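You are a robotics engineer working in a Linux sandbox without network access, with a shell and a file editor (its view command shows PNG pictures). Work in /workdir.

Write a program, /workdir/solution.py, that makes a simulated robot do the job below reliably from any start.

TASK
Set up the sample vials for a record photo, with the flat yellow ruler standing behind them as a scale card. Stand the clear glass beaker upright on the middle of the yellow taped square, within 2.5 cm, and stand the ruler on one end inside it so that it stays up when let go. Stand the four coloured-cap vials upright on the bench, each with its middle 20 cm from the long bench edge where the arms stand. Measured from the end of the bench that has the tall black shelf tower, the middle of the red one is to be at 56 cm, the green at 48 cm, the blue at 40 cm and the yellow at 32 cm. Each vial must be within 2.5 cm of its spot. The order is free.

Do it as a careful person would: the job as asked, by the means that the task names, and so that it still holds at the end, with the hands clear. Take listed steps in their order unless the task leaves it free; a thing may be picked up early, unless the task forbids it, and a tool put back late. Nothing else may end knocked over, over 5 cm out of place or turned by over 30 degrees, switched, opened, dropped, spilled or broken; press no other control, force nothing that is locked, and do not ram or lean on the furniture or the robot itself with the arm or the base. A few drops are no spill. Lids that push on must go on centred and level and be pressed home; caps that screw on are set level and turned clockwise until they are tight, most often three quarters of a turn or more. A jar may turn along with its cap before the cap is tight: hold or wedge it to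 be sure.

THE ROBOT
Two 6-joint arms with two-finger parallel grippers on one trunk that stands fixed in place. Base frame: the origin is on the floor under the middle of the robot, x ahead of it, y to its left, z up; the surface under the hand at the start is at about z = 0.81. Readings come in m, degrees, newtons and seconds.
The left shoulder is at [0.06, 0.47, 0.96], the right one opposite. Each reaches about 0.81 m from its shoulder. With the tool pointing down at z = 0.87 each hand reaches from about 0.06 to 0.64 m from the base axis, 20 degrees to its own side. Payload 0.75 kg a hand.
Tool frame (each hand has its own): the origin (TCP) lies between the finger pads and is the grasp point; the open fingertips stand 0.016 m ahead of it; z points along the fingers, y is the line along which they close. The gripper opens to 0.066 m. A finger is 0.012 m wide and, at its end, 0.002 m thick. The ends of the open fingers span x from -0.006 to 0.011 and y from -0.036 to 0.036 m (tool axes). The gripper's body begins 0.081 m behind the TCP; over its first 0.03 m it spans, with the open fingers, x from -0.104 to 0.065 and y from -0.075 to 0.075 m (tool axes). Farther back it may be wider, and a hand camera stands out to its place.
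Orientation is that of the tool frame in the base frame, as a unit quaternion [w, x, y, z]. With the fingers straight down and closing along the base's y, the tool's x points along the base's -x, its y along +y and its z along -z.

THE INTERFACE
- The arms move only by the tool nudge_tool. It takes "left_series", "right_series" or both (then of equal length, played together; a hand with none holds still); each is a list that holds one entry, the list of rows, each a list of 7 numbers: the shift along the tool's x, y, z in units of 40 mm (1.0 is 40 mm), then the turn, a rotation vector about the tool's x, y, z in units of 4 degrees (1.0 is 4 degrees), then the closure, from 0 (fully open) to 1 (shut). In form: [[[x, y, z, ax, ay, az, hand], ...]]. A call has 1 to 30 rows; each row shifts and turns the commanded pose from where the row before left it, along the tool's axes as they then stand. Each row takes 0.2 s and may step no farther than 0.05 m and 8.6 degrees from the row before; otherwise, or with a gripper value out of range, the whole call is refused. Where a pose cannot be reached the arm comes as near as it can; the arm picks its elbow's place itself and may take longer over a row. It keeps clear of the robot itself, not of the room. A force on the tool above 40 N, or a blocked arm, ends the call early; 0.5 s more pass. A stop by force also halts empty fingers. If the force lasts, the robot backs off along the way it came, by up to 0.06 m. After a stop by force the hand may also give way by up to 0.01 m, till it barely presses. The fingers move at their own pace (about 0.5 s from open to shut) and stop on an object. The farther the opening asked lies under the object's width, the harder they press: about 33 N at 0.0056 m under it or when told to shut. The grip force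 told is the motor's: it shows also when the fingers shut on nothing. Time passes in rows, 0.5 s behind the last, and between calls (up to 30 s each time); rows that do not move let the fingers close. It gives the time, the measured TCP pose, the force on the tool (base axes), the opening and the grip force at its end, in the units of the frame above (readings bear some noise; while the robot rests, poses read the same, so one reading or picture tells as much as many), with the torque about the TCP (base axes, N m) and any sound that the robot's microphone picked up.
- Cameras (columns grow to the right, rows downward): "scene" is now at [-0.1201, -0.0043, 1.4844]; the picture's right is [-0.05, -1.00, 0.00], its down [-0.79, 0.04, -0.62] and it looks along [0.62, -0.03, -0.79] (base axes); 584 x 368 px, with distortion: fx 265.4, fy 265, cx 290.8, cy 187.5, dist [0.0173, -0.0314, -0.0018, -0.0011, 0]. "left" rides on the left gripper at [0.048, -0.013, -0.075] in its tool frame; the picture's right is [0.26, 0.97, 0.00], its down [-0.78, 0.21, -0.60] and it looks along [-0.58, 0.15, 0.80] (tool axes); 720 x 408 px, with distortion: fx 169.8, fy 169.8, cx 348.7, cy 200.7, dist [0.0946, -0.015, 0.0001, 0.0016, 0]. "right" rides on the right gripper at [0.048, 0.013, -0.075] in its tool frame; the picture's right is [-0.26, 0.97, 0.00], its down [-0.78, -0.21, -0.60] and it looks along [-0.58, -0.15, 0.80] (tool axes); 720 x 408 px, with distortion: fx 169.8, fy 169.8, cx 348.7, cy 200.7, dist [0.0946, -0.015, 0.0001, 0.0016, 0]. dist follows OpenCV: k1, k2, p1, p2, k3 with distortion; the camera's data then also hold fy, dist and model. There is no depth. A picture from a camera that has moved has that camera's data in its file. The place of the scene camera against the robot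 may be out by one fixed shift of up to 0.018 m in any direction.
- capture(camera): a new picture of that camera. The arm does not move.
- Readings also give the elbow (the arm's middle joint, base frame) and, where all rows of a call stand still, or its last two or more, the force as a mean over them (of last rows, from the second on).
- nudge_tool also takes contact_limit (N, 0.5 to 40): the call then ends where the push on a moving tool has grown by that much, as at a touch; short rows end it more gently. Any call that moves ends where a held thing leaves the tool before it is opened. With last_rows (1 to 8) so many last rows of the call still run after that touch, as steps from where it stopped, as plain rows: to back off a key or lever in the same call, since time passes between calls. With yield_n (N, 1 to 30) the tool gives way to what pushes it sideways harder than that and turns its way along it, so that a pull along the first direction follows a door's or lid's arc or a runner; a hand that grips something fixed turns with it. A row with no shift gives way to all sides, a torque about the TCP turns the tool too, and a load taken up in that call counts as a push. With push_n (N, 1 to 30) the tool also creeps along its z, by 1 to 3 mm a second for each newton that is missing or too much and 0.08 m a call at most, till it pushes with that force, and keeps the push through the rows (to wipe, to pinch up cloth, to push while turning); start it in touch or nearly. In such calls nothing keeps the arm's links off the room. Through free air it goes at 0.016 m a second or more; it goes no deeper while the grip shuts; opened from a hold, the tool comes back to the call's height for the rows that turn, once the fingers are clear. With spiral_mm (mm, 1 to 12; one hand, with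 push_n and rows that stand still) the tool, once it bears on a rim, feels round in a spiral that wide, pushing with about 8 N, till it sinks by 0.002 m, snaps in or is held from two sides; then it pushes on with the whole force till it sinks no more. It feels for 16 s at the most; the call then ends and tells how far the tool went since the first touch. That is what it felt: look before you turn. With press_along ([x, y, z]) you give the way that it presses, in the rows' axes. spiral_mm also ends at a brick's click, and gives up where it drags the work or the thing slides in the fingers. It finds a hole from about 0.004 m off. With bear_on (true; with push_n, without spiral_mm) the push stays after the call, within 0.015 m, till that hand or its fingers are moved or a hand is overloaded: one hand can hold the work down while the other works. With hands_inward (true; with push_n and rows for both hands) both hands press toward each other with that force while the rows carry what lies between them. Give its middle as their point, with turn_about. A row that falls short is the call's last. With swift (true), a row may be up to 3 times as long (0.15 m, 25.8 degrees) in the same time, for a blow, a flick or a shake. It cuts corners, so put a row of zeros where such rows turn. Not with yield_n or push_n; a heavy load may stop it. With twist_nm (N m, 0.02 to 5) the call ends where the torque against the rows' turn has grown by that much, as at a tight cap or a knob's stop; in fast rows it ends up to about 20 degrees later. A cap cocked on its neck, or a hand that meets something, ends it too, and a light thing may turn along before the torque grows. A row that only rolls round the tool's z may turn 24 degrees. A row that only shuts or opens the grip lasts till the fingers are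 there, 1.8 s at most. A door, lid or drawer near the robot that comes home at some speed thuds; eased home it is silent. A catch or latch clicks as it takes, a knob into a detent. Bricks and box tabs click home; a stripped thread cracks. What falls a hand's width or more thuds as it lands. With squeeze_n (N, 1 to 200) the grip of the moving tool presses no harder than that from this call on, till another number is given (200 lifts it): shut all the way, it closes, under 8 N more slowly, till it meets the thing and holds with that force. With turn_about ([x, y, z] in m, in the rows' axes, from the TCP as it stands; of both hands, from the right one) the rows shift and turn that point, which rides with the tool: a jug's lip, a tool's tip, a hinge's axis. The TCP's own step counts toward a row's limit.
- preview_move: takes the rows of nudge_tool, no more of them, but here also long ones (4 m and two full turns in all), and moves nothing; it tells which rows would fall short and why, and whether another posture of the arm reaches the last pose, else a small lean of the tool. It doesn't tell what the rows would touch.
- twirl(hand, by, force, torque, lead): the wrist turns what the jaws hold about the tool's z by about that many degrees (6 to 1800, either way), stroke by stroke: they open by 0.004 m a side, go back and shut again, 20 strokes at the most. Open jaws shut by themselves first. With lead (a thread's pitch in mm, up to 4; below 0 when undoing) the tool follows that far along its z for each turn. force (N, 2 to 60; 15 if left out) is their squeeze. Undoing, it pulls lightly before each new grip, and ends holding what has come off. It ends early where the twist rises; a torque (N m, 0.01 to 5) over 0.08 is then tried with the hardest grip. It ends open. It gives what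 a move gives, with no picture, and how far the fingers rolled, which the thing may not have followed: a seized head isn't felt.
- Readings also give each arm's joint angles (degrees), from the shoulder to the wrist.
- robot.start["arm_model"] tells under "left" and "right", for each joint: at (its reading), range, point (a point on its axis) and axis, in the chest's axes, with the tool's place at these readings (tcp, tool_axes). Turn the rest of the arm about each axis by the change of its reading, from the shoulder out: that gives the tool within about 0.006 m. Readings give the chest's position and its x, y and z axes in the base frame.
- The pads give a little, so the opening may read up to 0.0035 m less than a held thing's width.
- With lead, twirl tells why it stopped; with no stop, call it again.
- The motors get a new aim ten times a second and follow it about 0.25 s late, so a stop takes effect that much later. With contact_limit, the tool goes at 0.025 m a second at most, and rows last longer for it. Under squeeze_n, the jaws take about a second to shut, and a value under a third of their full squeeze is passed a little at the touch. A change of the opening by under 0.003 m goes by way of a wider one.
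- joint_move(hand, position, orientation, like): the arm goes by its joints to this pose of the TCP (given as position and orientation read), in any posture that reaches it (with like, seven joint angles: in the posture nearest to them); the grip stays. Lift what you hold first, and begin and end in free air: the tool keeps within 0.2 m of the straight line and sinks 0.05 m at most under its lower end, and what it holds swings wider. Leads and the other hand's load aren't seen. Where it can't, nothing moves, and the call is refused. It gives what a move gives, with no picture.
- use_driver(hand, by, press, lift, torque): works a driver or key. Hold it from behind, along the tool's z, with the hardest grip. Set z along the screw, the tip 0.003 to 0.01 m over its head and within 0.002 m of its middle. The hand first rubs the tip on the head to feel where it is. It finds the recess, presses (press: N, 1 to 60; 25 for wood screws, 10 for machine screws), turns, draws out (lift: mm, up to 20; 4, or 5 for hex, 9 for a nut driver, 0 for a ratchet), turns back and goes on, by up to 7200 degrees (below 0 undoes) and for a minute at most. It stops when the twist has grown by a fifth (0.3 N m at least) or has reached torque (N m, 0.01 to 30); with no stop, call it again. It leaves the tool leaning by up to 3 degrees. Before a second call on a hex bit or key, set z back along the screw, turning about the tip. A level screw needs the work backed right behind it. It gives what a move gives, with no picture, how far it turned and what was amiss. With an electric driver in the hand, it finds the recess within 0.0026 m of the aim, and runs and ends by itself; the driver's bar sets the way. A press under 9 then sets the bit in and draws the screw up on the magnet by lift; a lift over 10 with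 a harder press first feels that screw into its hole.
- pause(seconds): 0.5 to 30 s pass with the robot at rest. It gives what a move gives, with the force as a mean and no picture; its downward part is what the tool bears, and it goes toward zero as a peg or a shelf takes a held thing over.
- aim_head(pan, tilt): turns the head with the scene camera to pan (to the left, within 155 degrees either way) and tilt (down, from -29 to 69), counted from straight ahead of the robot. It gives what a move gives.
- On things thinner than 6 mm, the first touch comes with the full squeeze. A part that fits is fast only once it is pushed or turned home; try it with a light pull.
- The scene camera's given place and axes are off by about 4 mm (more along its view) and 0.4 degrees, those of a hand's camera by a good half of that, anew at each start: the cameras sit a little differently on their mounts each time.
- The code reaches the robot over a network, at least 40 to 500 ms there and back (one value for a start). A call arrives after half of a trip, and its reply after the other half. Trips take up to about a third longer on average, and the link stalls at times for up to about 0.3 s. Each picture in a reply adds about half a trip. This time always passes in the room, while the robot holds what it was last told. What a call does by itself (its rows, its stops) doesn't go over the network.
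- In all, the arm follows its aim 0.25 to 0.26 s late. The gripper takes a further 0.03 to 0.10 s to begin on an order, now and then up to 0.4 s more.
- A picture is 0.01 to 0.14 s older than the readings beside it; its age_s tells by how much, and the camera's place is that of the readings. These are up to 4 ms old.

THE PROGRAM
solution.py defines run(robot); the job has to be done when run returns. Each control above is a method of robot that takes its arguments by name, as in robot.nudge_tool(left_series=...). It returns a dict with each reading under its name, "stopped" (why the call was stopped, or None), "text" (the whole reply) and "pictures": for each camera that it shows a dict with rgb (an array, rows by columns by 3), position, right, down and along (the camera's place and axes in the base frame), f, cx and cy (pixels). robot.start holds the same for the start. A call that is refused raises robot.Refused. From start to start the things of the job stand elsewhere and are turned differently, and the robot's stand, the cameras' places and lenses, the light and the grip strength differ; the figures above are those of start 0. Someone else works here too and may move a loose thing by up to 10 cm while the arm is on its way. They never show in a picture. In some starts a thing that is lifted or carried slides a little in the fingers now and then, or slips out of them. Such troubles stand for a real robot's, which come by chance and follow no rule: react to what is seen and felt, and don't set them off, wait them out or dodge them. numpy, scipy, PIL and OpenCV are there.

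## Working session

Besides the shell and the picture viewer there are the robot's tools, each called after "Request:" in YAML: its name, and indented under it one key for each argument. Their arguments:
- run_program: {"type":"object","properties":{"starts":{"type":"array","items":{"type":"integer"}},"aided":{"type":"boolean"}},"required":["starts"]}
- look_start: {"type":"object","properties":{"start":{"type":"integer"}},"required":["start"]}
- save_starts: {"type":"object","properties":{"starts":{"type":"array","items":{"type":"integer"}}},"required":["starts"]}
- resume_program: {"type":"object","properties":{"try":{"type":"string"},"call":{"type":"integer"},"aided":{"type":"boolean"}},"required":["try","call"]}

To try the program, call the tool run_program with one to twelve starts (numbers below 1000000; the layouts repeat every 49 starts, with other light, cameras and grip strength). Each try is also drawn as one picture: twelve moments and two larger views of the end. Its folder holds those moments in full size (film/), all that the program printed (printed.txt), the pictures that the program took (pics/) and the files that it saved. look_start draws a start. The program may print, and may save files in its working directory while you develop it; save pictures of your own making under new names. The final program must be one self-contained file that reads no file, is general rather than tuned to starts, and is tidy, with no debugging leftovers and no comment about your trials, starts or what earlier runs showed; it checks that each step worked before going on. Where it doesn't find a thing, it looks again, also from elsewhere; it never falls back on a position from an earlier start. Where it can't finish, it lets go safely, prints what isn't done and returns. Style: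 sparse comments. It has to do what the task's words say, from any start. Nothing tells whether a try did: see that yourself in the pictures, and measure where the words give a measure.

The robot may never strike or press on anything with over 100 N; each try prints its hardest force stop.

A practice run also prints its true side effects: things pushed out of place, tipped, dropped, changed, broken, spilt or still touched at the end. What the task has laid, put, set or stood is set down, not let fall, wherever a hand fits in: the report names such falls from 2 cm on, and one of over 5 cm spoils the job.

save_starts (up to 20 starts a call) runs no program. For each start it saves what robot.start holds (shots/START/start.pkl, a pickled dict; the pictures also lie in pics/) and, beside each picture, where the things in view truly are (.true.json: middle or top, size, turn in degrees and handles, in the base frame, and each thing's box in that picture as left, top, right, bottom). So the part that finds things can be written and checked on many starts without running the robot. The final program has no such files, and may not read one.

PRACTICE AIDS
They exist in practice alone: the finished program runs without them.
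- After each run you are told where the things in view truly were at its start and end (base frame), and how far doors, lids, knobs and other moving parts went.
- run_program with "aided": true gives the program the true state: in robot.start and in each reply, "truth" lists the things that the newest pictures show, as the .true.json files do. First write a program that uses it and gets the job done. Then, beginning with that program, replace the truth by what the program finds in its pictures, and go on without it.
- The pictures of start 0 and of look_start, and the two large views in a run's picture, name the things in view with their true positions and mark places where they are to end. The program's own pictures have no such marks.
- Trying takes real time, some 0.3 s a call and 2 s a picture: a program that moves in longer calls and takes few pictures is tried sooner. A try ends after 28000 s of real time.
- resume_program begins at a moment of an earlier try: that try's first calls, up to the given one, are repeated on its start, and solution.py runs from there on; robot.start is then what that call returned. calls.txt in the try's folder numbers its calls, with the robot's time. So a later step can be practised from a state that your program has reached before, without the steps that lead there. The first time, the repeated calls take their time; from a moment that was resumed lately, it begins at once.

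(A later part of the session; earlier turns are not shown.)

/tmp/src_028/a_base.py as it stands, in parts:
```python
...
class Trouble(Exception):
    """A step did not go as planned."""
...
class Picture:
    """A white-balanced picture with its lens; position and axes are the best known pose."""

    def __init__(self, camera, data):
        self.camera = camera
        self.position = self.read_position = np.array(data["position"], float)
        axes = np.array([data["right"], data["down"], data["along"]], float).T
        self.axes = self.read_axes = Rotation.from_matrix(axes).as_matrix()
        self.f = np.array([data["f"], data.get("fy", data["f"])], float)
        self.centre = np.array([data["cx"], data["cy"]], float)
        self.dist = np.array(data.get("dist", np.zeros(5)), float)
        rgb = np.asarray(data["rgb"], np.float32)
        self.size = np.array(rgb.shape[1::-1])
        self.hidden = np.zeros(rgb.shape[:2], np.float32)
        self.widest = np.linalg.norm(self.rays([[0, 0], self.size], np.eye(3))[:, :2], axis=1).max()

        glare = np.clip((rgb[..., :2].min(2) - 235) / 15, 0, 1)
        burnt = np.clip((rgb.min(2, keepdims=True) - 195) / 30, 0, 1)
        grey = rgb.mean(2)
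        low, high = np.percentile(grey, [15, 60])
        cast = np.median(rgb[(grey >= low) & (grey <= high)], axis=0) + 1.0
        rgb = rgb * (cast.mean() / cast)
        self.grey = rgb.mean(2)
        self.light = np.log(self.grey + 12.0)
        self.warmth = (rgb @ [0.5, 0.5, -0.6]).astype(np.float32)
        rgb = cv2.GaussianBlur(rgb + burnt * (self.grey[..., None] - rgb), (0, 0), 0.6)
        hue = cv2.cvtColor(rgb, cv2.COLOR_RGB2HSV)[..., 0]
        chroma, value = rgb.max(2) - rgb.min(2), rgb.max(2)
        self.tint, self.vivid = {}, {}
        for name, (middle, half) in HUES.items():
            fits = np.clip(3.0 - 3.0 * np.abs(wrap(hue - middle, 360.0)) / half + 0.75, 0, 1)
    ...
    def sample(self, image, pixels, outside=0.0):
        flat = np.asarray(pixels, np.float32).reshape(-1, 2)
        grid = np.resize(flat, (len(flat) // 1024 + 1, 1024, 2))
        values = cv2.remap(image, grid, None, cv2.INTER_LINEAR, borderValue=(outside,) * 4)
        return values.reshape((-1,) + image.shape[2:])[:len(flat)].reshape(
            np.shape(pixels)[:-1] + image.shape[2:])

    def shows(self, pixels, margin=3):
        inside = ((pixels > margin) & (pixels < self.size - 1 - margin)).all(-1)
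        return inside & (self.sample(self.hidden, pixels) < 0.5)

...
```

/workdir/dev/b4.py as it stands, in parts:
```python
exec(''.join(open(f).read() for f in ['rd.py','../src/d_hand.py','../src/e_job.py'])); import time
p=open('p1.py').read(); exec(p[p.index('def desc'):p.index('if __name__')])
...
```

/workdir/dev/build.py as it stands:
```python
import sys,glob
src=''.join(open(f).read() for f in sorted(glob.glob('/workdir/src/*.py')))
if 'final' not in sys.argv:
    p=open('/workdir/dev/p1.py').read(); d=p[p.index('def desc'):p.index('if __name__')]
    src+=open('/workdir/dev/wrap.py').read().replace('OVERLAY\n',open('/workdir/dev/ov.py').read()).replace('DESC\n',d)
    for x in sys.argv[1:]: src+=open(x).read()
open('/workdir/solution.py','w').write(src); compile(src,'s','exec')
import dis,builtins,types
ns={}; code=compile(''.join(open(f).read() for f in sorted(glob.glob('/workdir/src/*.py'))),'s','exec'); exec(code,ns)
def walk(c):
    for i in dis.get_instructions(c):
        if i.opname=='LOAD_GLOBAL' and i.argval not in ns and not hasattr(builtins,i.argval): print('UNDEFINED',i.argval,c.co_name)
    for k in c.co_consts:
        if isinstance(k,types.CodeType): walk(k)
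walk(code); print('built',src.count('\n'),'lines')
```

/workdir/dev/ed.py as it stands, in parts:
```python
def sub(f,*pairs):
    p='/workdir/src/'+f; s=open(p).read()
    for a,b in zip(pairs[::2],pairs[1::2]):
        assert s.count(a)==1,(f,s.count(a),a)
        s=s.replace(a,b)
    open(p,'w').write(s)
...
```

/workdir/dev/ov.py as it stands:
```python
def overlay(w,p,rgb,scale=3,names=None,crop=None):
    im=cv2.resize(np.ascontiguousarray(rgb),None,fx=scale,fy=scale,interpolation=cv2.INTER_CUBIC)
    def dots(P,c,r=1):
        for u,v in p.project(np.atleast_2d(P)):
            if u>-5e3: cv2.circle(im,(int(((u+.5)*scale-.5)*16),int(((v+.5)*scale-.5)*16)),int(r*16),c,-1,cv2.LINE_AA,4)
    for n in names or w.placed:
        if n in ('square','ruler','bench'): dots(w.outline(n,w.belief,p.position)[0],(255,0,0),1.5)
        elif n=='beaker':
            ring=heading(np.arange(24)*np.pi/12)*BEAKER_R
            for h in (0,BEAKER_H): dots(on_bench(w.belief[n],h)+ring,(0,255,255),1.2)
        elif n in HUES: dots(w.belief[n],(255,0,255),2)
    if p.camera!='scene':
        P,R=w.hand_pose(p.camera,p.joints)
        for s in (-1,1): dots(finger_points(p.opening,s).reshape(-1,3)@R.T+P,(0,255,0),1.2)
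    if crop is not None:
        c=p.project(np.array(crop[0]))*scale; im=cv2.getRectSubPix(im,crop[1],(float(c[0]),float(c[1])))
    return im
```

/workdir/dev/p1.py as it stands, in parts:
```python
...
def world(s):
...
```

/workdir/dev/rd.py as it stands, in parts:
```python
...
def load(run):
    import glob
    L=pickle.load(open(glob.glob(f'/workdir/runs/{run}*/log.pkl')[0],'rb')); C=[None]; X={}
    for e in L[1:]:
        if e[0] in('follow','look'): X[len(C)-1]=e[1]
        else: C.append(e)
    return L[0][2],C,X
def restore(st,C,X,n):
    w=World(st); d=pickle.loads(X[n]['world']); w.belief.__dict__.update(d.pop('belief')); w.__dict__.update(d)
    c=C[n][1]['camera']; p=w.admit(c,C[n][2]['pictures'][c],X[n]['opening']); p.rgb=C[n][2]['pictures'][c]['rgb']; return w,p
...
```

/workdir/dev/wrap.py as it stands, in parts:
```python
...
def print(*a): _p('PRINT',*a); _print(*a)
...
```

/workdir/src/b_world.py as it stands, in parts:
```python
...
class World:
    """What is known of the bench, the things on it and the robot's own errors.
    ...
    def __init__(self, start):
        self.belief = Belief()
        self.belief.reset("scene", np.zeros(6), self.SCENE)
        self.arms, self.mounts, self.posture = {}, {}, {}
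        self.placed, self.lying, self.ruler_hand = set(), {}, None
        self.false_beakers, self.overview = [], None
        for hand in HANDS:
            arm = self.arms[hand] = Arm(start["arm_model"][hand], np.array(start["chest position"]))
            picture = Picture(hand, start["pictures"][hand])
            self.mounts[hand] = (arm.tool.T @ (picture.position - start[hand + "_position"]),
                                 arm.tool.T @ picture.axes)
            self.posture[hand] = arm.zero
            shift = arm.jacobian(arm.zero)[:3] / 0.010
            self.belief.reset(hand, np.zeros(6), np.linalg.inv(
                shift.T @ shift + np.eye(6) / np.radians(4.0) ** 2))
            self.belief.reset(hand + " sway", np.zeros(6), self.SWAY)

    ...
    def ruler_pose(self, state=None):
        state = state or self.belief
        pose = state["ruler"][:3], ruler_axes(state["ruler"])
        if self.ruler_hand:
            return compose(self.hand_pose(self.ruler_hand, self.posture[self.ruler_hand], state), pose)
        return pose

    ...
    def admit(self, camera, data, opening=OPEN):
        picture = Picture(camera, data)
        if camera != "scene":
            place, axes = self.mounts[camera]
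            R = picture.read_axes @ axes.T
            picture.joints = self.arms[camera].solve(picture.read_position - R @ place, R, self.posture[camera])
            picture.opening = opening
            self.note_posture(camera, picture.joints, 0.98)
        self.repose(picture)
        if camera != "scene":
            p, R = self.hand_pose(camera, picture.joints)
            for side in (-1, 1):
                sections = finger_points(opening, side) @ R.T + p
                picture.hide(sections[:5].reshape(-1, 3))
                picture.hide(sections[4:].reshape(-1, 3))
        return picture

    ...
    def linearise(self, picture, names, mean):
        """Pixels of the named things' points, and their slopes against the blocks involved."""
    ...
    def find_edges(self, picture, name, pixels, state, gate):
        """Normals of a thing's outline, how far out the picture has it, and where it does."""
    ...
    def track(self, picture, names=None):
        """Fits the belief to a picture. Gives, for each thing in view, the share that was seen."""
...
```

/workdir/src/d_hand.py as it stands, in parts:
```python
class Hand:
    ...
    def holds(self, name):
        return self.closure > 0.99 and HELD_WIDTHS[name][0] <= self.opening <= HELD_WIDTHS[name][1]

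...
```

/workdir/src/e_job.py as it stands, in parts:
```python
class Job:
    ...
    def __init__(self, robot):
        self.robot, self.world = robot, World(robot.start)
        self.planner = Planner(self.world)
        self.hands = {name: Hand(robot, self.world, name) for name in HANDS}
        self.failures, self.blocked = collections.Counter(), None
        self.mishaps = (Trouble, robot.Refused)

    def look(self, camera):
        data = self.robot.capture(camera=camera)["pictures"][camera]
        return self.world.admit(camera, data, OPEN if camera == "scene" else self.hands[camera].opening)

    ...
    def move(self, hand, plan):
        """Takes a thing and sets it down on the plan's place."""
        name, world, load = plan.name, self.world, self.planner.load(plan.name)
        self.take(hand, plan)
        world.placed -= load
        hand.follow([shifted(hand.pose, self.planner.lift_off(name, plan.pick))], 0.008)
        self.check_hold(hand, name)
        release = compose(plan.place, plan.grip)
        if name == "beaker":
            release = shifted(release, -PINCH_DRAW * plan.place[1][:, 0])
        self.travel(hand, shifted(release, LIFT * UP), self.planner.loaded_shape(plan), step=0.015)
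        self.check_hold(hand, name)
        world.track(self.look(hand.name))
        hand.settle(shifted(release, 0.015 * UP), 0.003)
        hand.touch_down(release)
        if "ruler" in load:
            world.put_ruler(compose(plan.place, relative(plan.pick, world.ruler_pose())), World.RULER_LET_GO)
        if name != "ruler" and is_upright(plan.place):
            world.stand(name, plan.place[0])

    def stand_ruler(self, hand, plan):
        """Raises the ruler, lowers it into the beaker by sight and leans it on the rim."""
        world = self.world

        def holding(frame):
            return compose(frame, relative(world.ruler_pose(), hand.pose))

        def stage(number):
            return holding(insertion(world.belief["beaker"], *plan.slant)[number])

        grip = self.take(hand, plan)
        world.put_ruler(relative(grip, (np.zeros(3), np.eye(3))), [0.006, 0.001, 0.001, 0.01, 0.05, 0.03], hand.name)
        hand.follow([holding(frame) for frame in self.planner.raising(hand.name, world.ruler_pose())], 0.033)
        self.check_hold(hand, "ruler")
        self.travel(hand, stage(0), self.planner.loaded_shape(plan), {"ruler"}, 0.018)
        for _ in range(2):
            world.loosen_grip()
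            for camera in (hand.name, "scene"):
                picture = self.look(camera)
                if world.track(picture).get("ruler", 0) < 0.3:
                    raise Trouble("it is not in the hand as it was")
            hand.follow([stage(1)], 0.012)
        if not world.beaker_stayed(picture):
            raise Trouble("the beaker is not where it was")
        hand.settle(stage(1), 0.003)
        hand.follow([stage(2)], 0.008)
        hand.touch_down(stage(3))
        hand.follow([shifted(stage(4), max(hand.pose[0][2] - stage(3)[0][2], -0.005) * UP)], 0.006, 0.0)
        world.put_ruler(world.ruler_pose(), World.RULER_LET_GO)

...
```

View /workdir/runs/032_start116/ov046_left.jpg

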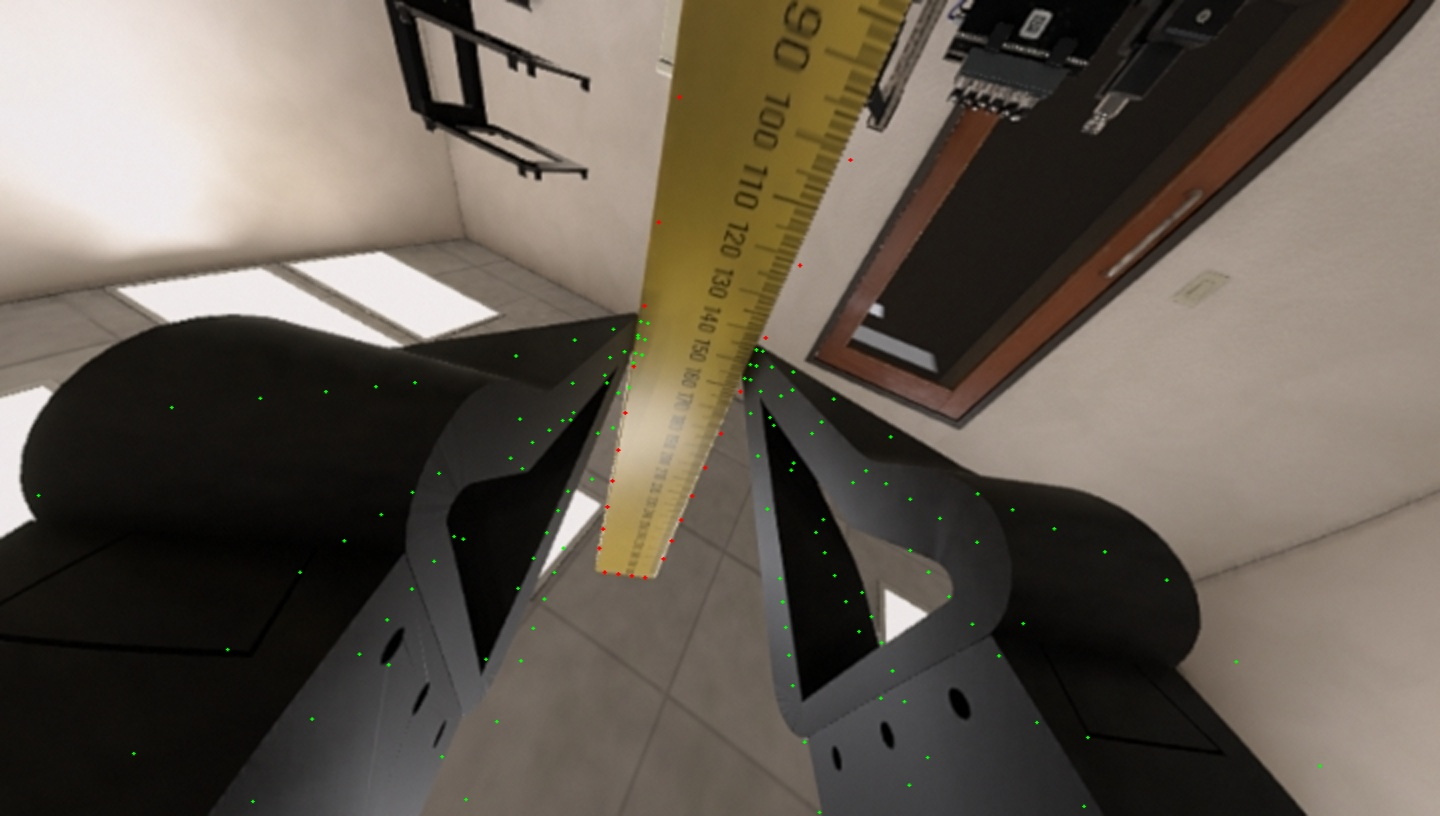

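```bash
cd /workdir/dev; cat wrap.py; cat rd.py; cat x12.py; cat ed.py; ls
```

```text
# ---- development logging ----
import pickle, traceback, time as _time
np.set_printoptions(precision=1, suppress=True, linewidth=220)
_LOG=[]; _T=open('trace.txt','w'); _S={'n':0,'truth':None}
def _p(*a): _T.write(' '.join(map(str,a))+'\n'); _T.flush()
class _R:
    def __init__(s,r): s._r=r; s.start=r.start; s.Refused=r.Refused; _LOG.append(('start',{},r.start))
    def __getattr__(s,n):
        f=getattr(s._r,n)
        def g(**k):
            o=f(**k); _LOG.append((n,k,o)); _S['n']+=1
            if 'left_position' in o: _S['last']=o
            if o.get('stopped'): _p('   STOP',o['text'][:400])
            if n=='capture' and o.get('truth'): _p('      T',' '.join(f"{t['name'][-5:]}{(np.array(t['centre'])*1e3).round().astype(int)}t{t.get('tilt')}" for t in o['truth'] if 'centre' in t and t['name'] in('sample vial','lab beaker','ruler') and (t.get('tilt') or t['foot_top_z'][0]>.8125)))
            if n=='capture': _S['rgb']=o['pictures'][k['camera']]['rgb']; _S['truth']=o.get('truth')
            return o
        return g
def _wrap(cls,name,after):
    f=getattr(cls,name)
    def g(s,*a,**k):
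        r=f(s,*a,**k); after(s,r,*a,**k); return r
    setattr(cls,name,g)
def _follow(s,r,way,*a,**k):
    p,R=s.pose; o=_S['last']
    _p(f"  #{_S['n']} {s.name[0]} to",(way[-1][0]*1e3).round(),'err',(p-way[-1][0])*1e3,'rot %.1f'%np.degrees(np.linalg.norm(turn_of(R@way[-1][1].T))),'F',np.array(o[s.name+'_contact_force']).round(),'w %.1f'%(s.opening*1e3),a)
    _LOG.append(('follow',dict(hand=s.name,q=s.q,goal=s.world.joints_for(s.name,*way[-1],s.q),learnt=s.learnt.copy(),args=a),{}))
_wrap(Hand,'follow',_follow)
_wrap(Hand,'set_jaws',lambda s,r,o,*a:_p(f"  #{_S['n']} {s.name[0]} jaws {o} -> {s.opening*1e3:.1f}",_S['last'][s.name+'_finger_force'],(s.pose[0]*1e3)))
OVERLAY
def _look(s,r,c): r.rgb=_S['rgb']; r.n=_S['n']; _LOG.append(('look',dict(world=pickle.dumps({k:(v.__dict__ if k=='belief' else v) for k,v in s.world.__dict__.items() if k not in('arms','overview')}),opening=getattr(r,'opening',0)),{}))
_wrap(Job,'look',_look)
def _save(w,p):
    if hasattr(p,'rgb'): cv2.imwrite(f'ov{p.n:03d}_{p.camera}.jpg',overlay(w,p,p.rgb,2)[...,::-1])
def _track(s,r,p,*a): _p(f'  #{getattr(p,"n",0)} see {p.camera}',' '.join(f'{k[:2]}{v:.1f}' for k,v in r.items())); _save(s,p)
_wrap(World,'track',_track)
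_wrap(World,'track_beaker',lambda s,r,p,*a:(_p('     beaker',r,s.belief['beaker']*1e3,'score %.2f'%beaker_score(p,on_bench(s.belief['beaker'])[None])[0]),_save(s,p)))
def _survey(s,r,*a):
    w=s.world; _p('SURVEY t=%.0f'%_S['last']['time_s'],' '.join(f"{n[:3]}{(w.belief[n][:3 if n=='ruler' else 2]*1e3).round()}{'L' if w.lying.get(n) is not None else ''}" for n in sorted(w.placed)),'ruler',np.degrees(w.belief['ruler'][3:]) if 'ruler' in w.placed else None,'benchyaw %.1f'%np.degrees(w.belief['bench'][2]) if 'bench' in w.placed else '')
_wrap(Job,'survey',_survey)
DESC
_wrap(Job,'next_plan',lambda s,r,*a:_p('PLAN',desc(s.world,r or None)))
_print=print
def print(*a): _p('PRINT',*a); _print(*a)
_run=run
def run(robot):
    try: _run(_R(robot))
    except Exception: _p(traceback.format_exc()); print('CRASH',traceback.format_exc()[-300:])
    finally: pickle.dump(_LOG,open('log.pkl','wb'))
import sys,pickle
exec(open('../src/a_base.py').read()+open('../src/b_world.py').read()+open('../src/c_plan.py').read()); exec(open('ov.py').read())
from lib import mosaic
np.set_printoptions(precision=1,suppress=True,linewidth=200)
def load(run):
    import glob
    L=pickle.load(open(glob.glob(f'/workdir/runs/{run}*/log.pkl')[0],'rb')); C=[None]; X={}
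    for e in L[1:]:
        if e[0] in('follow','look'): X[len(C)-1]=e[1]
        else: C.append(e)
    return L[0][2],C,X
def restore(st,C,X,n):
    w=World(st); d=pickle.loads(X[n]['world']); w.belief.__dict__.update(d.pop('belief')); w.__dict__.update(d)
    c=C[n][1]['camera']; p=w.admit(c,C[n][2]['pictures'][c],X[n]['opening']); p.rgb=C[n][2]['pictures'][c]['rgb']; return w,p
def triple(f):
    st,C,X,n,T=pickle.load(open(f,'rb')); w,p=restore(st,C,X,n+2)
    views=[w.admit(C[k][1]['camera'],C[k][2]['pictures'][C[k][1]['camera']]) for k in (n,n+1)]+[p]
    w.track(p)
    for v,k in zip(views,C): w.repose(v); v.rgb=C[k][2]['pictures'][v.camera]['rgb']
    off=np.r_[w.belief['square'][:2]-T['yellow taped square']['top'][:2],0]
    return w,views,T,off

Job.ORDER=('beaker','ruler')
def sub(f,*pairs):
    p='/workdir/src/'+f; s=open(p).read()
    for a,b in zip(pairs[::2],pairs[1::2]):
        assert s.count(a)==1,(f,s.count(a),a)
        s=s.replace(a,b)
    open(p,'w').write(s)
def cut(f,a,b,new):
    p='/workdir/src/'+f; s=open(p).read(); i=s.index(a); j=s.index(b,i) if b else len(s)
    open(p,'w').write(s[:i]+new+s[j:])
a1.py
a2.py
b1.py
b2.py
b3.py
b4.py
b5.py
b6.py
b7.py
base.py
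build.py
e1.py
e2.py
e3.py
e4.py
ed.py
fit1.py
g1.py
g10.py
g11.py
g12.py
g2.py
g3.py
g4.py
g5.py
g6.py
g7.py
g8.py
g9.py
h1.py
h2.py
hh.sh
kin.py
lib.py
mk.py
mk2.py
mo.py
ov.py
p1.py
p2.py
p3.py
p4.py
p5.py
p6.py
pnp.py
q.py
r1.py
rd.py
rep.py
s1.py
t1.py
t2.py
t3.py
t4.py
t5.py
t6.py
t7.py
tab.py
wrap.py
x1.py
x10.py
x11.py
x12.py
x2.py
x3.py
x4.py
x5.py
x6.py
x7.py
x8.py
x9.py
z.py
```

```bash
cd /workdir/runs; sed -n 1,200p 032_start116/trace.txt | cut -c1-260 | sed -n 40,130p
```

```text
     beaker True [ 632.  -207.7] score 0.45
  #18 r to [ 609. -185.  905.] err [0.1 0.3 1.5] rot 0.2 F [ 3.  1. -2.] w 28.0 (0.008, 0.7)
  #19 r jaws 0.0 -> 4.2 33.2 [ 608.9 -185.4  906.5]
  #20 r to [ 609. -185.  932.] err [ 0.5 -1.3 -1.6] rot 0.3 F [ 0.  1. -2.] w 4.2 (0.008,)
  #21 r to [512.  -4. 930.] err [ 1.2 -1.3 -2.2] rot 0.6 F [-0.  0. -3.] w 4.2 (0.015,)
      T eaker[547 -18 882]t3
  #22 see right sq0.9 be0.3 re1.0 gr1.0
  #23 r to [512.  -4. 920.] err [ 0.3 -0.9 -2.2] rot 0.4 F [-5. -4. -4.] w 4.2 (0.008, 0.7)
  #24 r to [512.  -4. 899.] err [ 1.2 -0.8  6.1] rot 0.6 F [-9. -6. -1.] w 4.2 (0.005, 0.0)
  #25 r jaws 0.028 -> 27.3 0.1 [515.   -5.7 905.9]
  #26 r to [515.  -6. 961.] err [ 0.6 -1.6  1.3] rot 0.5 F [-3. -4. -3.] w 27.3 (0.008,)
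  #27 r to [ 300. -410. 1070.] err [-0.1 -1.2 -1.1] rot 0.2 F [ 1. -3. -1.] w 27.3 (0.03,)
  #29 r jaws 0.066 -> 66.3 0.1 [ 300.2 -410.3 1069.3]
      T 
  #30 see scene sq1.0 ru1.0 be1.0 re1.0 ye1.0 gr1.0 bl1.0
      T 
  #31 see right sq1.0 ru1.0 be1.0 re1.0 ye1.0 gr1.0 bl1.0
      T 
  #32 see left sq0.9 ru1.0 be0.7 re1.0 gr1.0 bl0.0
  #30 see scene ru1.0
  #31 see right ru1.0
  #32 see left ru1.0
SURVEY t=70 bea[545. -20.] ben[ 233. -448.] blu[ 342. -261.] gre[421. 219.] red[362. 244.] rul[278.  44. 812.] squ[542. -12.] yel[ 387. -255.] ruler [92.7  0.   0. ] benchyaw -0.2
PLAN ru:l c3.2 t4 y-25 r470 ins-24/21
  #33 l to [278.  49. 911.] err [-0.5 -1.2 -1.1] rot 0.2 F [ 3. -3. -0.] w 66.1 (0.03,)
      T 
  #34 see left sq1.0 ru1.0 be0.5 ye1.0 bl1.0
  #35 l jaws 0.056 -> 55.7 0.0 [279.3  43.8 909.3]
  #36 l to [279.  44. 881.] err [-0.6  0.8 -4.2] rot 0.2 F [-1.  3. -5.] w 55.7 (0.015,)
      T 
  #37 see left sq0.9 ru1.0 be0.5 ye1.0 bl1.0
  #38 l to [278.  43. 871.] err [ 0.5  0.6 -0.7] rot 0.2 F [ 3. -7. -1.] w 55.7 (0.008, 0.7)
  #39 l to [278.  43. 838.] err [-0.2  0.5 -1.2] rot 0.3 F [-4.  8. -5.] w 55.7 (0.008,)
      T 
  #40 see left sq0.8 ru0.9 be0.4 ye1.0 bl1.0
  #41 l to [278.  43. 820.] err [0.7 0.1 4.8] rot 0.3 F [ 4. -9.  6.] w 56.5 (0.005, 0.0)
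  #42 l to [278.  43. 816.] err [0.7 0.2 8.8] rot 0.6 F [-3.  7.  8.] w 56.4 (0.005, 0.0)
  #43 l jaws 0.0 -> 32.9 32.6 [279.3  42.1 825.6]
  #44 l to [346.  48. 983.] err [-1.9  2.5 -0.6] rot 0.4 F [-1.  2. -4.] w 32.9 (0.033,)
  #45 l to [ 469.   15. 1088.] err [ 0.7 -0.7 -3.9] rot 0.6 F [ 3. -6. -1.] w 32.9 (0.018,)
      T ruler[ 483    6 1085]t90
  #46 see left ru0.2
PRINT ruler: it is not in the hand as it was
  #48 l to [279.  42. 842.] err [0.9 0.4 1.4] rot 0.2 F [-0. -0. -3.] w 32.9 ()
  #49 l to [279.  43. 819.] err [ 1.2 -1.6  6.5] rot 0.9 F [-1. -0.  2.] w 32.9 (0.005, 0.0)
  #50 l jaws 0.056 -> 55.5 0.2 [280.4  41.2 826. ]
  #51 l to [280.  47. 886.] err [1.4 0.5 4.2] rot 0.6 F [ 6. -9.  2.] w 55.5 (0.008,)
  #52 l to [ 300.  410. 1070.] err [ 0.5  1.1 -0.6] rot 0.3 F [6. 4. 3.] w 55.5 (0.03,)
  #54 l jaws 0.066 -> 66.0 0.1 [ 300.7  411.  1069.4]
      T 
  #55 see scene sq1.0 ru1.0 be1.0 re1.0 ye1.0 gr1.0 bl1.0
      T 
  #56 see right sq1.0 ru1.0 be1.0 re1.0 ye1.0 gr1.0 bl1.0
      T 
  #57 see left sq1.0 ru1.0 be0.7 re1.0 ye1.0 gr1.0 bl1.0
  #55 see scene ru1.0
  #56 see right ru1.0
  #57 see left ru1.0
SURVEY t=141 bea[546. -19.] ben[ 233. -447.] blu[ 342. -261.] gre[421. 219.] red[363. 244.] rul[280.  41. 812.] squ[543. -12.] yel[ 386. -255.] ruler [92.4  0.   0. ] benchyaw -0.2
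PLAN ru:l c3.2 t4 y-25 r473 ins-24/21
  #58 l to [279.  46. 911.] err [-2.2 -0.8  1.8] rot 0.1 F [-0.  2. -2.] w 66.0 (0.03,)
      T 
  #59 see left sq1.0 ru1.0 be0.6 ye1.0 bl1.0
  #60 l jaws 0.056 -> 55.7 0.0 [277.3  43.1 912.9]
  #61 l to [279.  42. 881.] err [-1.4 -0.2 -0.3] rot 0.1 F [-3.  6. -4.] w 55.7 (0.015,)
      T 
  #62 see left sq0.9 ru1.0 be0.4 ye1.0 bl1.0
  #63 l to [279.  41. 871.] err [-0.5  1.2 -2.9] rot 0.2 F [-4.  7. -5.] w 55.7 (0.008, 0.7)
  #64 l to [279.  41. 838.] err [ 0.2 -1.3  1.6] rot 0.6 F [ 4. -4.  0.] w 55.7 (0.008,)
      T 
  #65 see left sq0.8 ru1.0 be0.4 ye1.0 bl1.0
  #66 l to [279.  40. 836.] err [-0.3  0.6  1.2] rot 0.1 F [ 0. -0. -1.] w 55.7 (0.008, 0.7)
  #67 l to [279.  40. 820.] err [ 0.4 -0.9  5. ] rot 0.4 F [-6.  9.  0.] w 55.7 (0.005, 0.0)
  #68 l to [279.  40. 816.] err [ 0.9 -1.2  8.9] rot 0.5 F [ 4. -5. 12.] w 56.2 (0.005, 0.0)
  #69 l jaws 0.0 -> 33.0 32.7 [280.3  37.9 825.6]
  #70 l to [346.  45. 984.] err [-0.  -0.8 -0.7] rot 0.6 F [ 2. -7. -1.] w 33.0 (0.033,)
  #71 l to [ 470.   16. 1089.] err [ 0.  -0.2 -2.8] rot 0.5 F [ 1.  0. -2.] w 33.0 (0.018,)
      T ruler[ 484    8 1086]t89
  #72 see left ru0.4
      T ruler[ 484    8 1086]t90
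  #73 see scene sq1.0 ru0.7 be1.0 re1.0 ye1.0 gr1.0 bl1.0
  #74 l to [ 533.  -11. 1089.] err [-1.1 -2.  -0.5] rot 0.3 F [-4.  2. -2.] w 33.0 (0.012,)
      T ruler[ 545  -21 1089]t90
  #75 see left ru0.2
PRINT ruler: it is not in the hand as it was
  #78 l to [280.  38. 842.] err [ 0.7  0.2 -0.9] rot 0.4 F [-2.  4. -4.] w 33.0 ()
  #79 l to [280.  39. 819.] err [ 1.8 -2.6  6.4] rot 0.7 F [ 2. -2.  4.] w 33.0 (0.005, 0.0)
  #80 l jaws 0.056 -> 56.0 0.0 [282.4  36.3 825.8]
  #81 l to [281.  41. 886.] err [ 0.2 -0.6  1.3] rot 0.2 F [ 2. -5. -1.] w 56.0 (0.008,)
  #82 l to [ 300.  410. 1070.] err [-1.5  1.5 -0.3] rot 0.4 F [ 2. -4. -3.] w 56.0 (0.03,)
  #84 l jaws 0.066 -> 65.6 0.1 [ 298.2  411.1 1069.4]
```

```bash
cd /workdir/dev; cat > i1.py <<'E'
from rd import *
import glob,os
for d in sorted(glob.glob('/workdir/runs/032_*')):
    run=os.path.basename(d); st,C,X=load(run+'')
    for n in X:
        if 'world' not in X[n]: continue
        wd=pickle.loads(X[n]['world'])
        if not wd['ruler_hand']: continue
        w,p=restore(st,C,X,n)
        seen=w.track(p)
        pixels,J,owner,index,state=w.linearise(p,['ruler'],w.belief.mean)
        shown=p.shows(pixels)
        normal,offset,found=w.find_edges(p,'ruler',pixels,state,3)
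        T={t['name']:t for t in C[n][2]['truth']}
        c=np.array(T['ruler']['centre'])
        print(run,n,p.camera,'%.2f'%seen['ruler'],'shown',shown.sum(),'found',(found&shown).sum(),'err',(w.ruler_pose()[0]-c)*1e3,'hand',w.belief['ruler'][:3]*1e3,np.degrees(w.belief['ruler'][3:]))
        if p.camera!='scene' and seen['ruler']<0.35: print('    ',np.where(found,offset,9)[shown], p.sample(p.yellowish,pixels-1.5*normal)[shown])
E
python3 i1.py
```

```text
032_start103 77 left 0.23 shown 22 found 5 err [ 4.8 -6.7  4.4] hand [-6.2 -1.4 11.8] [180.2  -2.5 179.8]
     [ 9.   9.   9.   9.   9.   9.   9.   9.  -0.3  0.4  0.8  9.   9.   9.   9.   9.   9.   9.   9.   0.1  9.  -0.1] [0.  0.  0.  0.  0.  0.  0.  0.  1.  1.  1.  0.3 0.  0.  0.  0.  0.  0.8 0.4 0.6 0.6 0.4]
032_start103 101 left 0.45 shown 22 found 10 err [ 9.1 -5.4 -2. ] hand [ 1.6  0.5 16.5] [-179.7   -8.5 -179.9]
032_start103 102 scene 0.58 shown 36 found 24 err [ 9.1 -2.8 -2. ] hand [ 1.5  0.5 16.5] [-179.7   -8.5 -179.9]
032_start103 104 left 0.48 shown 23 found 11 err [ 9.5 -1.9 -0.2] hand [ 0.3  0.6 17.1] [-179.7   -8.5 -180.1]
032_start103 105 scene 0.56 shown 36 found 20 err [ 9.6 -1.7 -0.9] hand [ 0.9  0.6 17.1] [-179.6   -8.4 -180. ]
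032_start109 46 right 0.71 shown 21 found 15 err [ 5.  -7.4 11. ] hand [-3.8  1.6 16. ] [ 180.2   -1.3 -179.6]
032_start109 47 scene 0.67 shown 36 found 27 err [ 0.5 -3.9  1.5] hand [ 2.4  1.8 14.3] [ 180.    -0.9 -177.8]
032_start109 49 right 0.61 shown 23 found 14 err [ 1.8 -4.9  5.4] hand [-0.6  1.7 15.6] [ 180.    -0.9 -178.4]
032_start109 50 scene 0.56 shown 36 found 23 err [ 2.7 -4.5  1.9] hand [ 2.1  1.7 15.8] [ 179.9   -0.4 -178.5]
032_start116 46 left 0.33 shown 21 found 5 err [-1.2 -0.1 -1.9] hand [ 2.2 -2.1 13.1] [180.2  -4.7 180. ]
     [ 9.   9.   9.   9.   9.   9.   9.   0.1  9.   9.   9.   9.   9.   9.   9.   9.   9.  -0.  -0.1  0.3  0. ] [1.  1.  1.  0.  0.  0.4 0.6 0.9 0.  0.3 0.3 0.  0.  0.  0.  0.  0.  1.  1.  1.  0.9]
032_start116 72 left 0.29 shown 21 found 6 err [-0.7  0.5 -1.5] hand [ 3.1 -1.2 13.5] [180.6  -4.6 179.9]
     [ 9.   9.   9.   9.   9.   9.   0.2 -0.   9.   9.   9.   9.   9.   9.   9.   9.   9.   0.  -0.1  0.1 -0. ] [1.  1.  1.  0.  0.  0.5 0.7 0.8 0.  0.  0.  0.  0.  0.  0.  0.  0.  1.  1.  1.  0.9]
032_start116 73 scene 0.69 shown 36 found 25 err [ 0.  -0.3  0.9] hand [ 1.3 -2.3 14.7] [180.   -4.4 179.7]
032_start116 75 left 0.23 shown 22 found 5 err [ 0.1 -0.6  0.4] hand [ 1.5 -2.3 14.7] [180.1  -4.4 179.9]
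     [ 9.   9.   9.   9.   9.   9.   9.   0.   9.   9.   9.   9.   9.   9.   9.   9.   9.   9.  -0.  -0.1  0.2  0. ] [1.  1.  0.9 0.  0.  0.5 0.6 0.8 1.  1.  1.  0.9 0.1 0.  0.1 0.  0.  0.  1.  1.  1.  0.9]
032_start116 102 left 0.29 shown 21 found 5 err [-0.3  0.6 -0.4] hand [ 3.8 -1.  13.3] [ 180.5   -4.5 -179.8]
     [ 9.   9.   9.   9.   9.   9.   9.   0.   9.   9.   9.   9.   9.   9.   9.   9.   9.   0.1 -0.1  0.1 -0.1] [1.  1.  1.  0.  0.  0.5 0.6 0.6 0.  0.  0.  0.  0.  0.  0.  0.  0.  1.  1.  1.  0.9]
032_start116 103 scene 0.69 shown 36 found 25 err [-0.1 -0.7  0.4] hand [ 2.4 -2.3 14.4] [ 179.6   -4.3 -179.8]
032_start116 105 left 0.33 shown 21 found 8 err [ 0.5 -0.5  0.1] hand [ 2.7 -2.3 14.4] [ 179.9   -4.3 -179.7]
     [ 9.   9.   9.   9.   9.   0.1 -0.3  0.2 -0.6  9.   9.   9.   9.   9.   9.   9.   9.   0.1 -0.2  0.1 -0. ] [1.  1.  1.  0.  0.  0.6 0.6 0.6 1.  1.  1.  0.2 0.  0.1 0.  0.  0.1 1.  1.  1.  0.9]
032_start116 106 scene 0.75 shown 36 found 27 err [ 0.3 -1.1  2. ] hand [ 0.8 -2.3 14.6] [ 179.9   -4.6 -180.4]
032_start14 45 left 0.36 shown 21 found 9 err [12.4 -2.5 12.6] hand [-2.8 -0.5 20.2] [179.6  -9.5 179.9]
032_start14 46 scene 0.64 shown 36 found 25 err [ 7.7 -3.4 -0.9] hand [ 5.4 -1.  16.7] [179.4  -9.1 179.3]
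032_start14 48 left 0.55 shown 22 found 13 err [10.9 -4.   6.4] hand [-0.8  0.  21. ] [179.9  -8.8 178.9]
032_start14 49 scene 0.71 shown 35 found 27 err [ 9.4 -4.   0.3] hand [ 4.1 -0.  19.3] [179.8  -8.4 178.2]
032_start52 125 right 0.95 shown 22 found 22 err [-5.4 -5.3  5.5] hand [-5.1 -0.1 15.8] [-179.4   -9.4 -179.7]
032_start52 126 scene 0.69 shown 36 found 25 err [-5.2 -3.9  1.2] hand [-0.8 -0.  15.2] [-179.5   -8.8 -179.9]
032_start52 128 right 0.96 shown 22 found 21 err [-4.6 -5.   6.6] hand [-5.6 -0.1 16. ] [-179.5   -9.4 -180. ]
032_start52 129 scene 0.75 shown 36 found 28 err [-4.8 -4.5  1.6] hand [-0.9 -0.  15.2] [-179.5   -8.9 -179.9]
032_start58 62 right 0.95 shown 21 found 20 err [ 3.2 -5.3 12.6] hand [-4.2 -1.1 20.2] [ 180.5   -5.4 -178.9]
032_start58 63 scene 0.67 shown 36 found 25 err [-0.1 -2.4  1.9] hand [ 3. -1. 19.] [ 180.4   -4.5 -177.9]
032_start58 65 right 0.87 shown 23 found 20 err [ 0.1 -3.2  7.3] hand [-1.2 -1.  20. ] [ 180.4   -4.9 -178.3]
032_start58 66 scene 0.75 shown 32 found 24 err [-0.8 -2.9  3.5] hand [ 0.8 -1.  19.5] [ 180.4   -4.7 -177.9]
```

```bash
cd /workdir/dev; cat > i2.py <<'E'
from rd import *
ims=[]
for run,ns in (('032_start116',(40,46)),('032_start103',(71,77)),('032_start14',(40,45))):
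    st,C,X=load(run)
    for n in ns:
        n=min((k for k in X if 'world' in X[k] and C[k][1]['camera']=='left'),key=lambda k:abs(k-n))
        w,p=restore(st,C,X,n); rgb=p.rgb.astype(np.float32); grey=rgb.mean(2); low,high=np.percentile(grey,[15,60]); cast=np.median(rgb[(grey>=low)&(grey<=high)],axis=0)+1
        print(run,n,cast,cast/cast.mean()*100)
        ims.append(np.hstack([p.rgb,np.repeat((p.yellowish*255).astype(np.uint8)[...,None],3,2)]))
cv2.imwrite('/workdir/view/i2.jpg',np.vstack([ims[1],ims[3],ims[5]])[...,::-1])
E
python3 i2.py
```

```text
032_start116 40 [43. 41. 38.] [105.7 100.8  93.4]
032_start116 46 [59. 52. 39.] [118. 104.  78.]
032_start103 69 [38. 36. 34.] [105.6 100.   94.4]
032_start103 77 [75. 68. 45.] [119.7 108.5  71.8]
032_start14 39 [46. 42. 37.] [110.4 100.8  88.8]
032_start14 45 [55. 49. 36.] [117.9 105.   77.1]
```

View /workdir/view/i2.jpg

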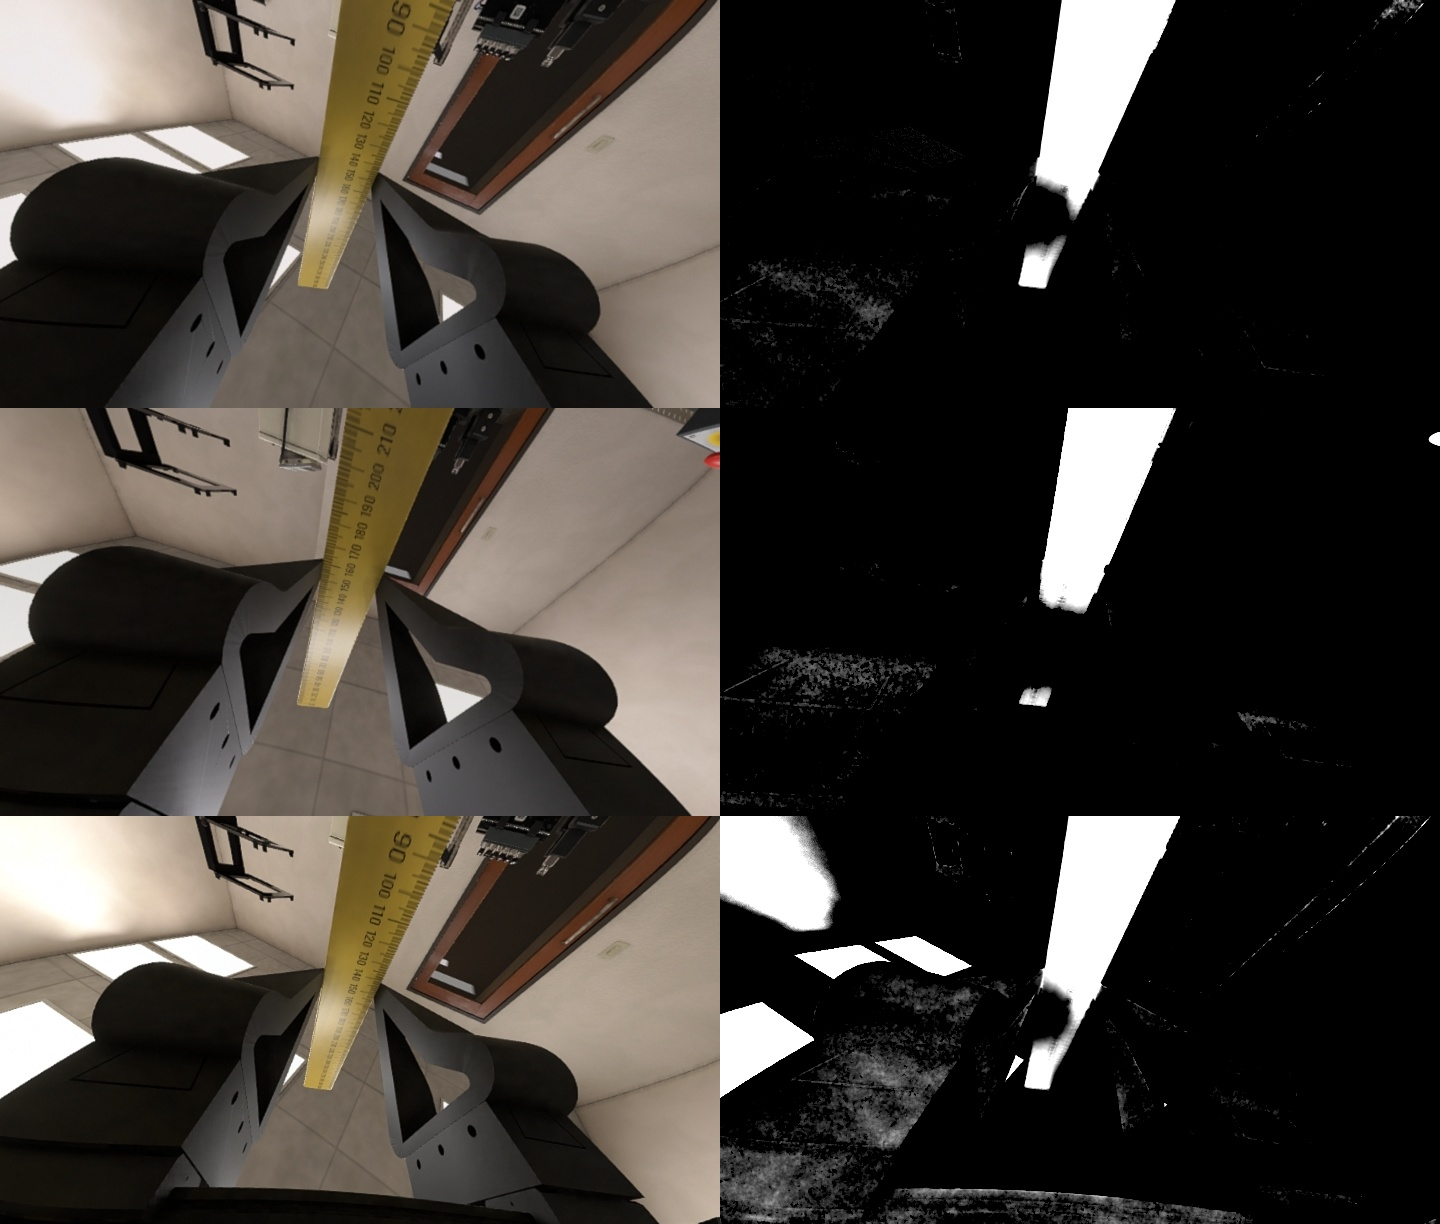

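```bash
cd /workdir/dev; cp -r ../src /tmp/src_032; python3 - <<'E'
from ed import *
sub('a_base.py','def __init__(self, camera, data):','def __init__(self, camera, data, cast=None):',
'''        cast = np.median(rgb[(grey >= low) & (grey <= high)], axis=0) + 1.0
        rgb = rgb * (cast.mean() / cast)
''','''        self.cast = np.median(rgb[(grey >= low) & (grey <= high)], axis=0) + 1.0 if cast is None else cast
        rgb = rgb * (self.cast.mean() / self.cast)
''')
sub('b_world.py','''        picture = Picture(camera, data)
        if camera != "scene":
            place''','''        # The dark bench sets the white balance; a hand that holds the ruler up does not see it.
        picture = Picture(camera, data, self.casts[camera] if camera == self.ruler_hand else None)
        self.casts[camera] = picture.cast
        if camera != "scene":
            place''',
'self.arms, self.mounts, self.posture = {}, {}, {}','self.arms, self.mounts, self.posture, self.casts = {}, {}, {}, {}')
sub('e_job.py','''            for camera in (hand.name, "scene"):
                picture = self.look(camera)
                if world.track(picture).get("ruler", 0) < 0.3:
                    raise Trouble("it is not in the hand as it was")
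''','''            world.track(self.look(hand.name))
            picture = self.look("scene")
            if world.track(picture).get("ruler", 0) < 0.3 or not hand.holds("ruler"):
                raise Trouble("it is not in the hand as it was")
''')
E
cat > i1.py <<'E'
from rd import *
import glob,os
for d in sorted(glob.glob('/workdir/runs/032_*')):
    run=os.path.basename(d); st,C,X=load(run+''); casts={}
    for n in X:
        if 'world' not in X[n]: continue
        wd=pickle.loads(X[n]['world']); c=C[n][1]['camera']
        if not wd['ruler_hand']:
            casts[c]=Picture(c,C[n][2]['pictures'][c]).cast; continue
        if c=='scene': 
            p=w.admit(c,C[n][2]['pictures'][c])
        else:
            w=World(st); w.belief.__dict__.update(wd.pop('belief')); w.__dict__.update(wd); w.casts=casts
            p=w.admit(c,C[n][2]['pictures'][c],X[n]['opening'])
        seen=w.track(p)
        T={t['name']:t for t in C[n][2]['truth']}
        if 'sq' not in locals() or n<0: pass
        T0={t['name']:t for t in st['truth']}
        off=np.r_[w.belief['square'][:2]-T0['yellow taped square']['top'][:2],0]
        c=np.array(T['ruler']['centre'])
        print(run,n,p.camera,'%.2f'%seen['ruler'],'err',(w.ruler_pose()[0]-c-off)*1e3,'hand',w.belief['ruler'][:3]*1e3,np.degrees(w.belief['ruler'][3:]),'tilt',np.degrees(np.arcsin(w.ruler_pose()[1][2,0])).round(1),T['ruler'].get('tilt'))
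E
python3 i1.py
```

```text
032_start103 77 left 0.76 err [-0.9 -2.2 -0.9] hand [-0.9 -0.3 12.3] [179.7  -1.3 179.4] tilt 88.9 90
032_start103 101 left 0.71 err [ 2.4 -2.1 -7.1] hand [ 6.5  0.4 15.2] [-179.6   -7.9 -179.7] tilt 89.8 89
032_start103 102 scene 0.56 err [ 2.4  0.4 -2.1] hand [ 2.1  0.3 15.7] [-179.8   -8.6 -179.4] tilt 89.5 89
032_start103 104 left 0.81 err [ 2.7  1.5 -7.7] hand [ 7.7  0.5 15.3] [-179.5   -7.6 -179.9] tilt 89.6 89
032_start103 105 scene 0.56 err [ 3.   1.7 -1.3] hand [ 1.9  0.4 16.2] [-179.7   -8.4 -179.3] tilt 89.5 89
032_start109 46 right 0.86 err [-2.6 -0.9 -0.1] hand [ 7.3  1.8 14.4] [ 180.    -0.  -180.1] tilt 89.6 89
032_start109 47 scene 0.67 err [-6.4  2.3  1.4] hand [ 3.6  1.7 12.5] [ 180.1   -1.3 -179.3] tilt 87.7 89
032_start109 49 right 0.71 err [-5.6  1.1 -2.2] hand [ 7.3  1.9 13.9] [ 180.1   -0.2 -179.2] tilt 89.5 91
032_start109 50 scene 0.56 err [-3.7  1.6  1.7] hand [ 3.4  1.8 14.7] [ 180.2   -0.5 -179.8] tilt 89.7 91
032_start116 46 left 0.71 err [-0.5  1.1 -5.2] hand [ 5.5 -1.9 14.1] [180.5  -3.8 180. ] tilt 89.4 90
032_start116 72 left 0.71 err [-0.9  1.  -4.9] hand [ 6.7 -1.8 14. ] [180.5  -3.7 179.9] tilt 89.3 89
032_start116 73 scene 0.69 err [-0.9  1.2  1. ] hand [ 2.2 -2.  13.9] [180.3  -4.5 179.9] tilt 89.6 90
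032_start116 75 left 0.71 err [-1.5  1.2 -3.5] hand [ 5.5 -2.5 13.2] [180.1  -4.2 180.1] tilt 89.7 90
032_start116 102 left 0.71 err [-0.8  0.8 -3.4] hand [ 6.9 -1.9 13.8] [ 180.2   -3.8 -179.8] tilt 89.4 90
032_start116 103 scene 0.69 err [-1.   1.   0.5] hand [ 2.9 -2.2 13.7] [ 180.    -4.5 -179.5] tilt 89.7 90
032_start116 105 left 0.71 err [-0.5  1.1 -3.3] hand [ 6.2 -2.4 13.8] [ 179.9   -3.9 -179.6] tilt 89.6 90
032_start116 106 scene 0.75 err [-0.5  0.3  2. ] hand [ 1.6 -2.4 13.9] [ 179.8   -4.7 -179.9] tilt 89.5 90
032_start14 45 left 0.67 err [4.5 1.3 8.7] hand [ 1.2 -0.4 19.9] [179.6  -8.8 179.9] tilt 89.0 88
032_start14 46 scene 0.67 err [ 0.1  0.3 -0.9] hand [ 5.  -0.6 17.6] [179.7  -8.9 178.8] tilt 87.9 88
032_start14 48 left 0.67 err [1.  0.1 4.9] hand [ 0.9 -0.7 18.3] [179.5  -9.4 179.5] tilt 89.3 90
032_start14 49 scene 0.71 err [ 0.8 -0.2  0.6] hand [ 4.4 -0.7 17.8] [179.6  -8.9 178.7] tilt 89.6 90
032_start52 125 right 0.81 err [-5.3  1.1 -7.9] hand [ 7.9  0.2 12. ] [-179.7   -8.2 -180.1] tilt 89.7 90
032_start52 126 scene 0.69 err [-3.6  3.1  1.1] hand [ 1.   0.1 13.8] [-179.6   -8.8 -181.1] tilt 89.6 90
032_start52 128 right 0.81 err [-4.   1.3 -5.7] hand [ 6.7  0.1 12.7] [-179.7   -8.2 -180.3] tilt 89.7 90
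032_start52 129 scene 0.75 err [-3.2  2.5  1.4] hand [ 0.7  0.1 14. ] [-179.6   -8.8 -181. ] tilt 89.7 90
032_start58 62 right 0.86 err [-2.8 -1.2  3.6] hand [ 4.6 -0.9 17.5] [ 180.2   -4.7 -179.3] tilt 88.7 89
032_start58 63 scene 0.67 err [-6.3  2.2  2.1] hand [ 4.  -0.9 16.7] [ 180.2   -5.1 -178.2] tilt 88.0 89
032_start58 65 right 0.91 err [-4.   1.2 -0.7] hand [ 7.  -0.9 18.9] [ 180.3   -3.7 -178.6] tilt 89.7 89
032_start58 66 scene 0.75 err [-3.7  1.7  0.2] hand [ 5.6 -0.9 19.1] [ 180.3   -3.9 -178.8] tilt 89.8 90
```

```bash
cd /workdir/dev; python3 build.py
```

```text
built 1741 lines
```

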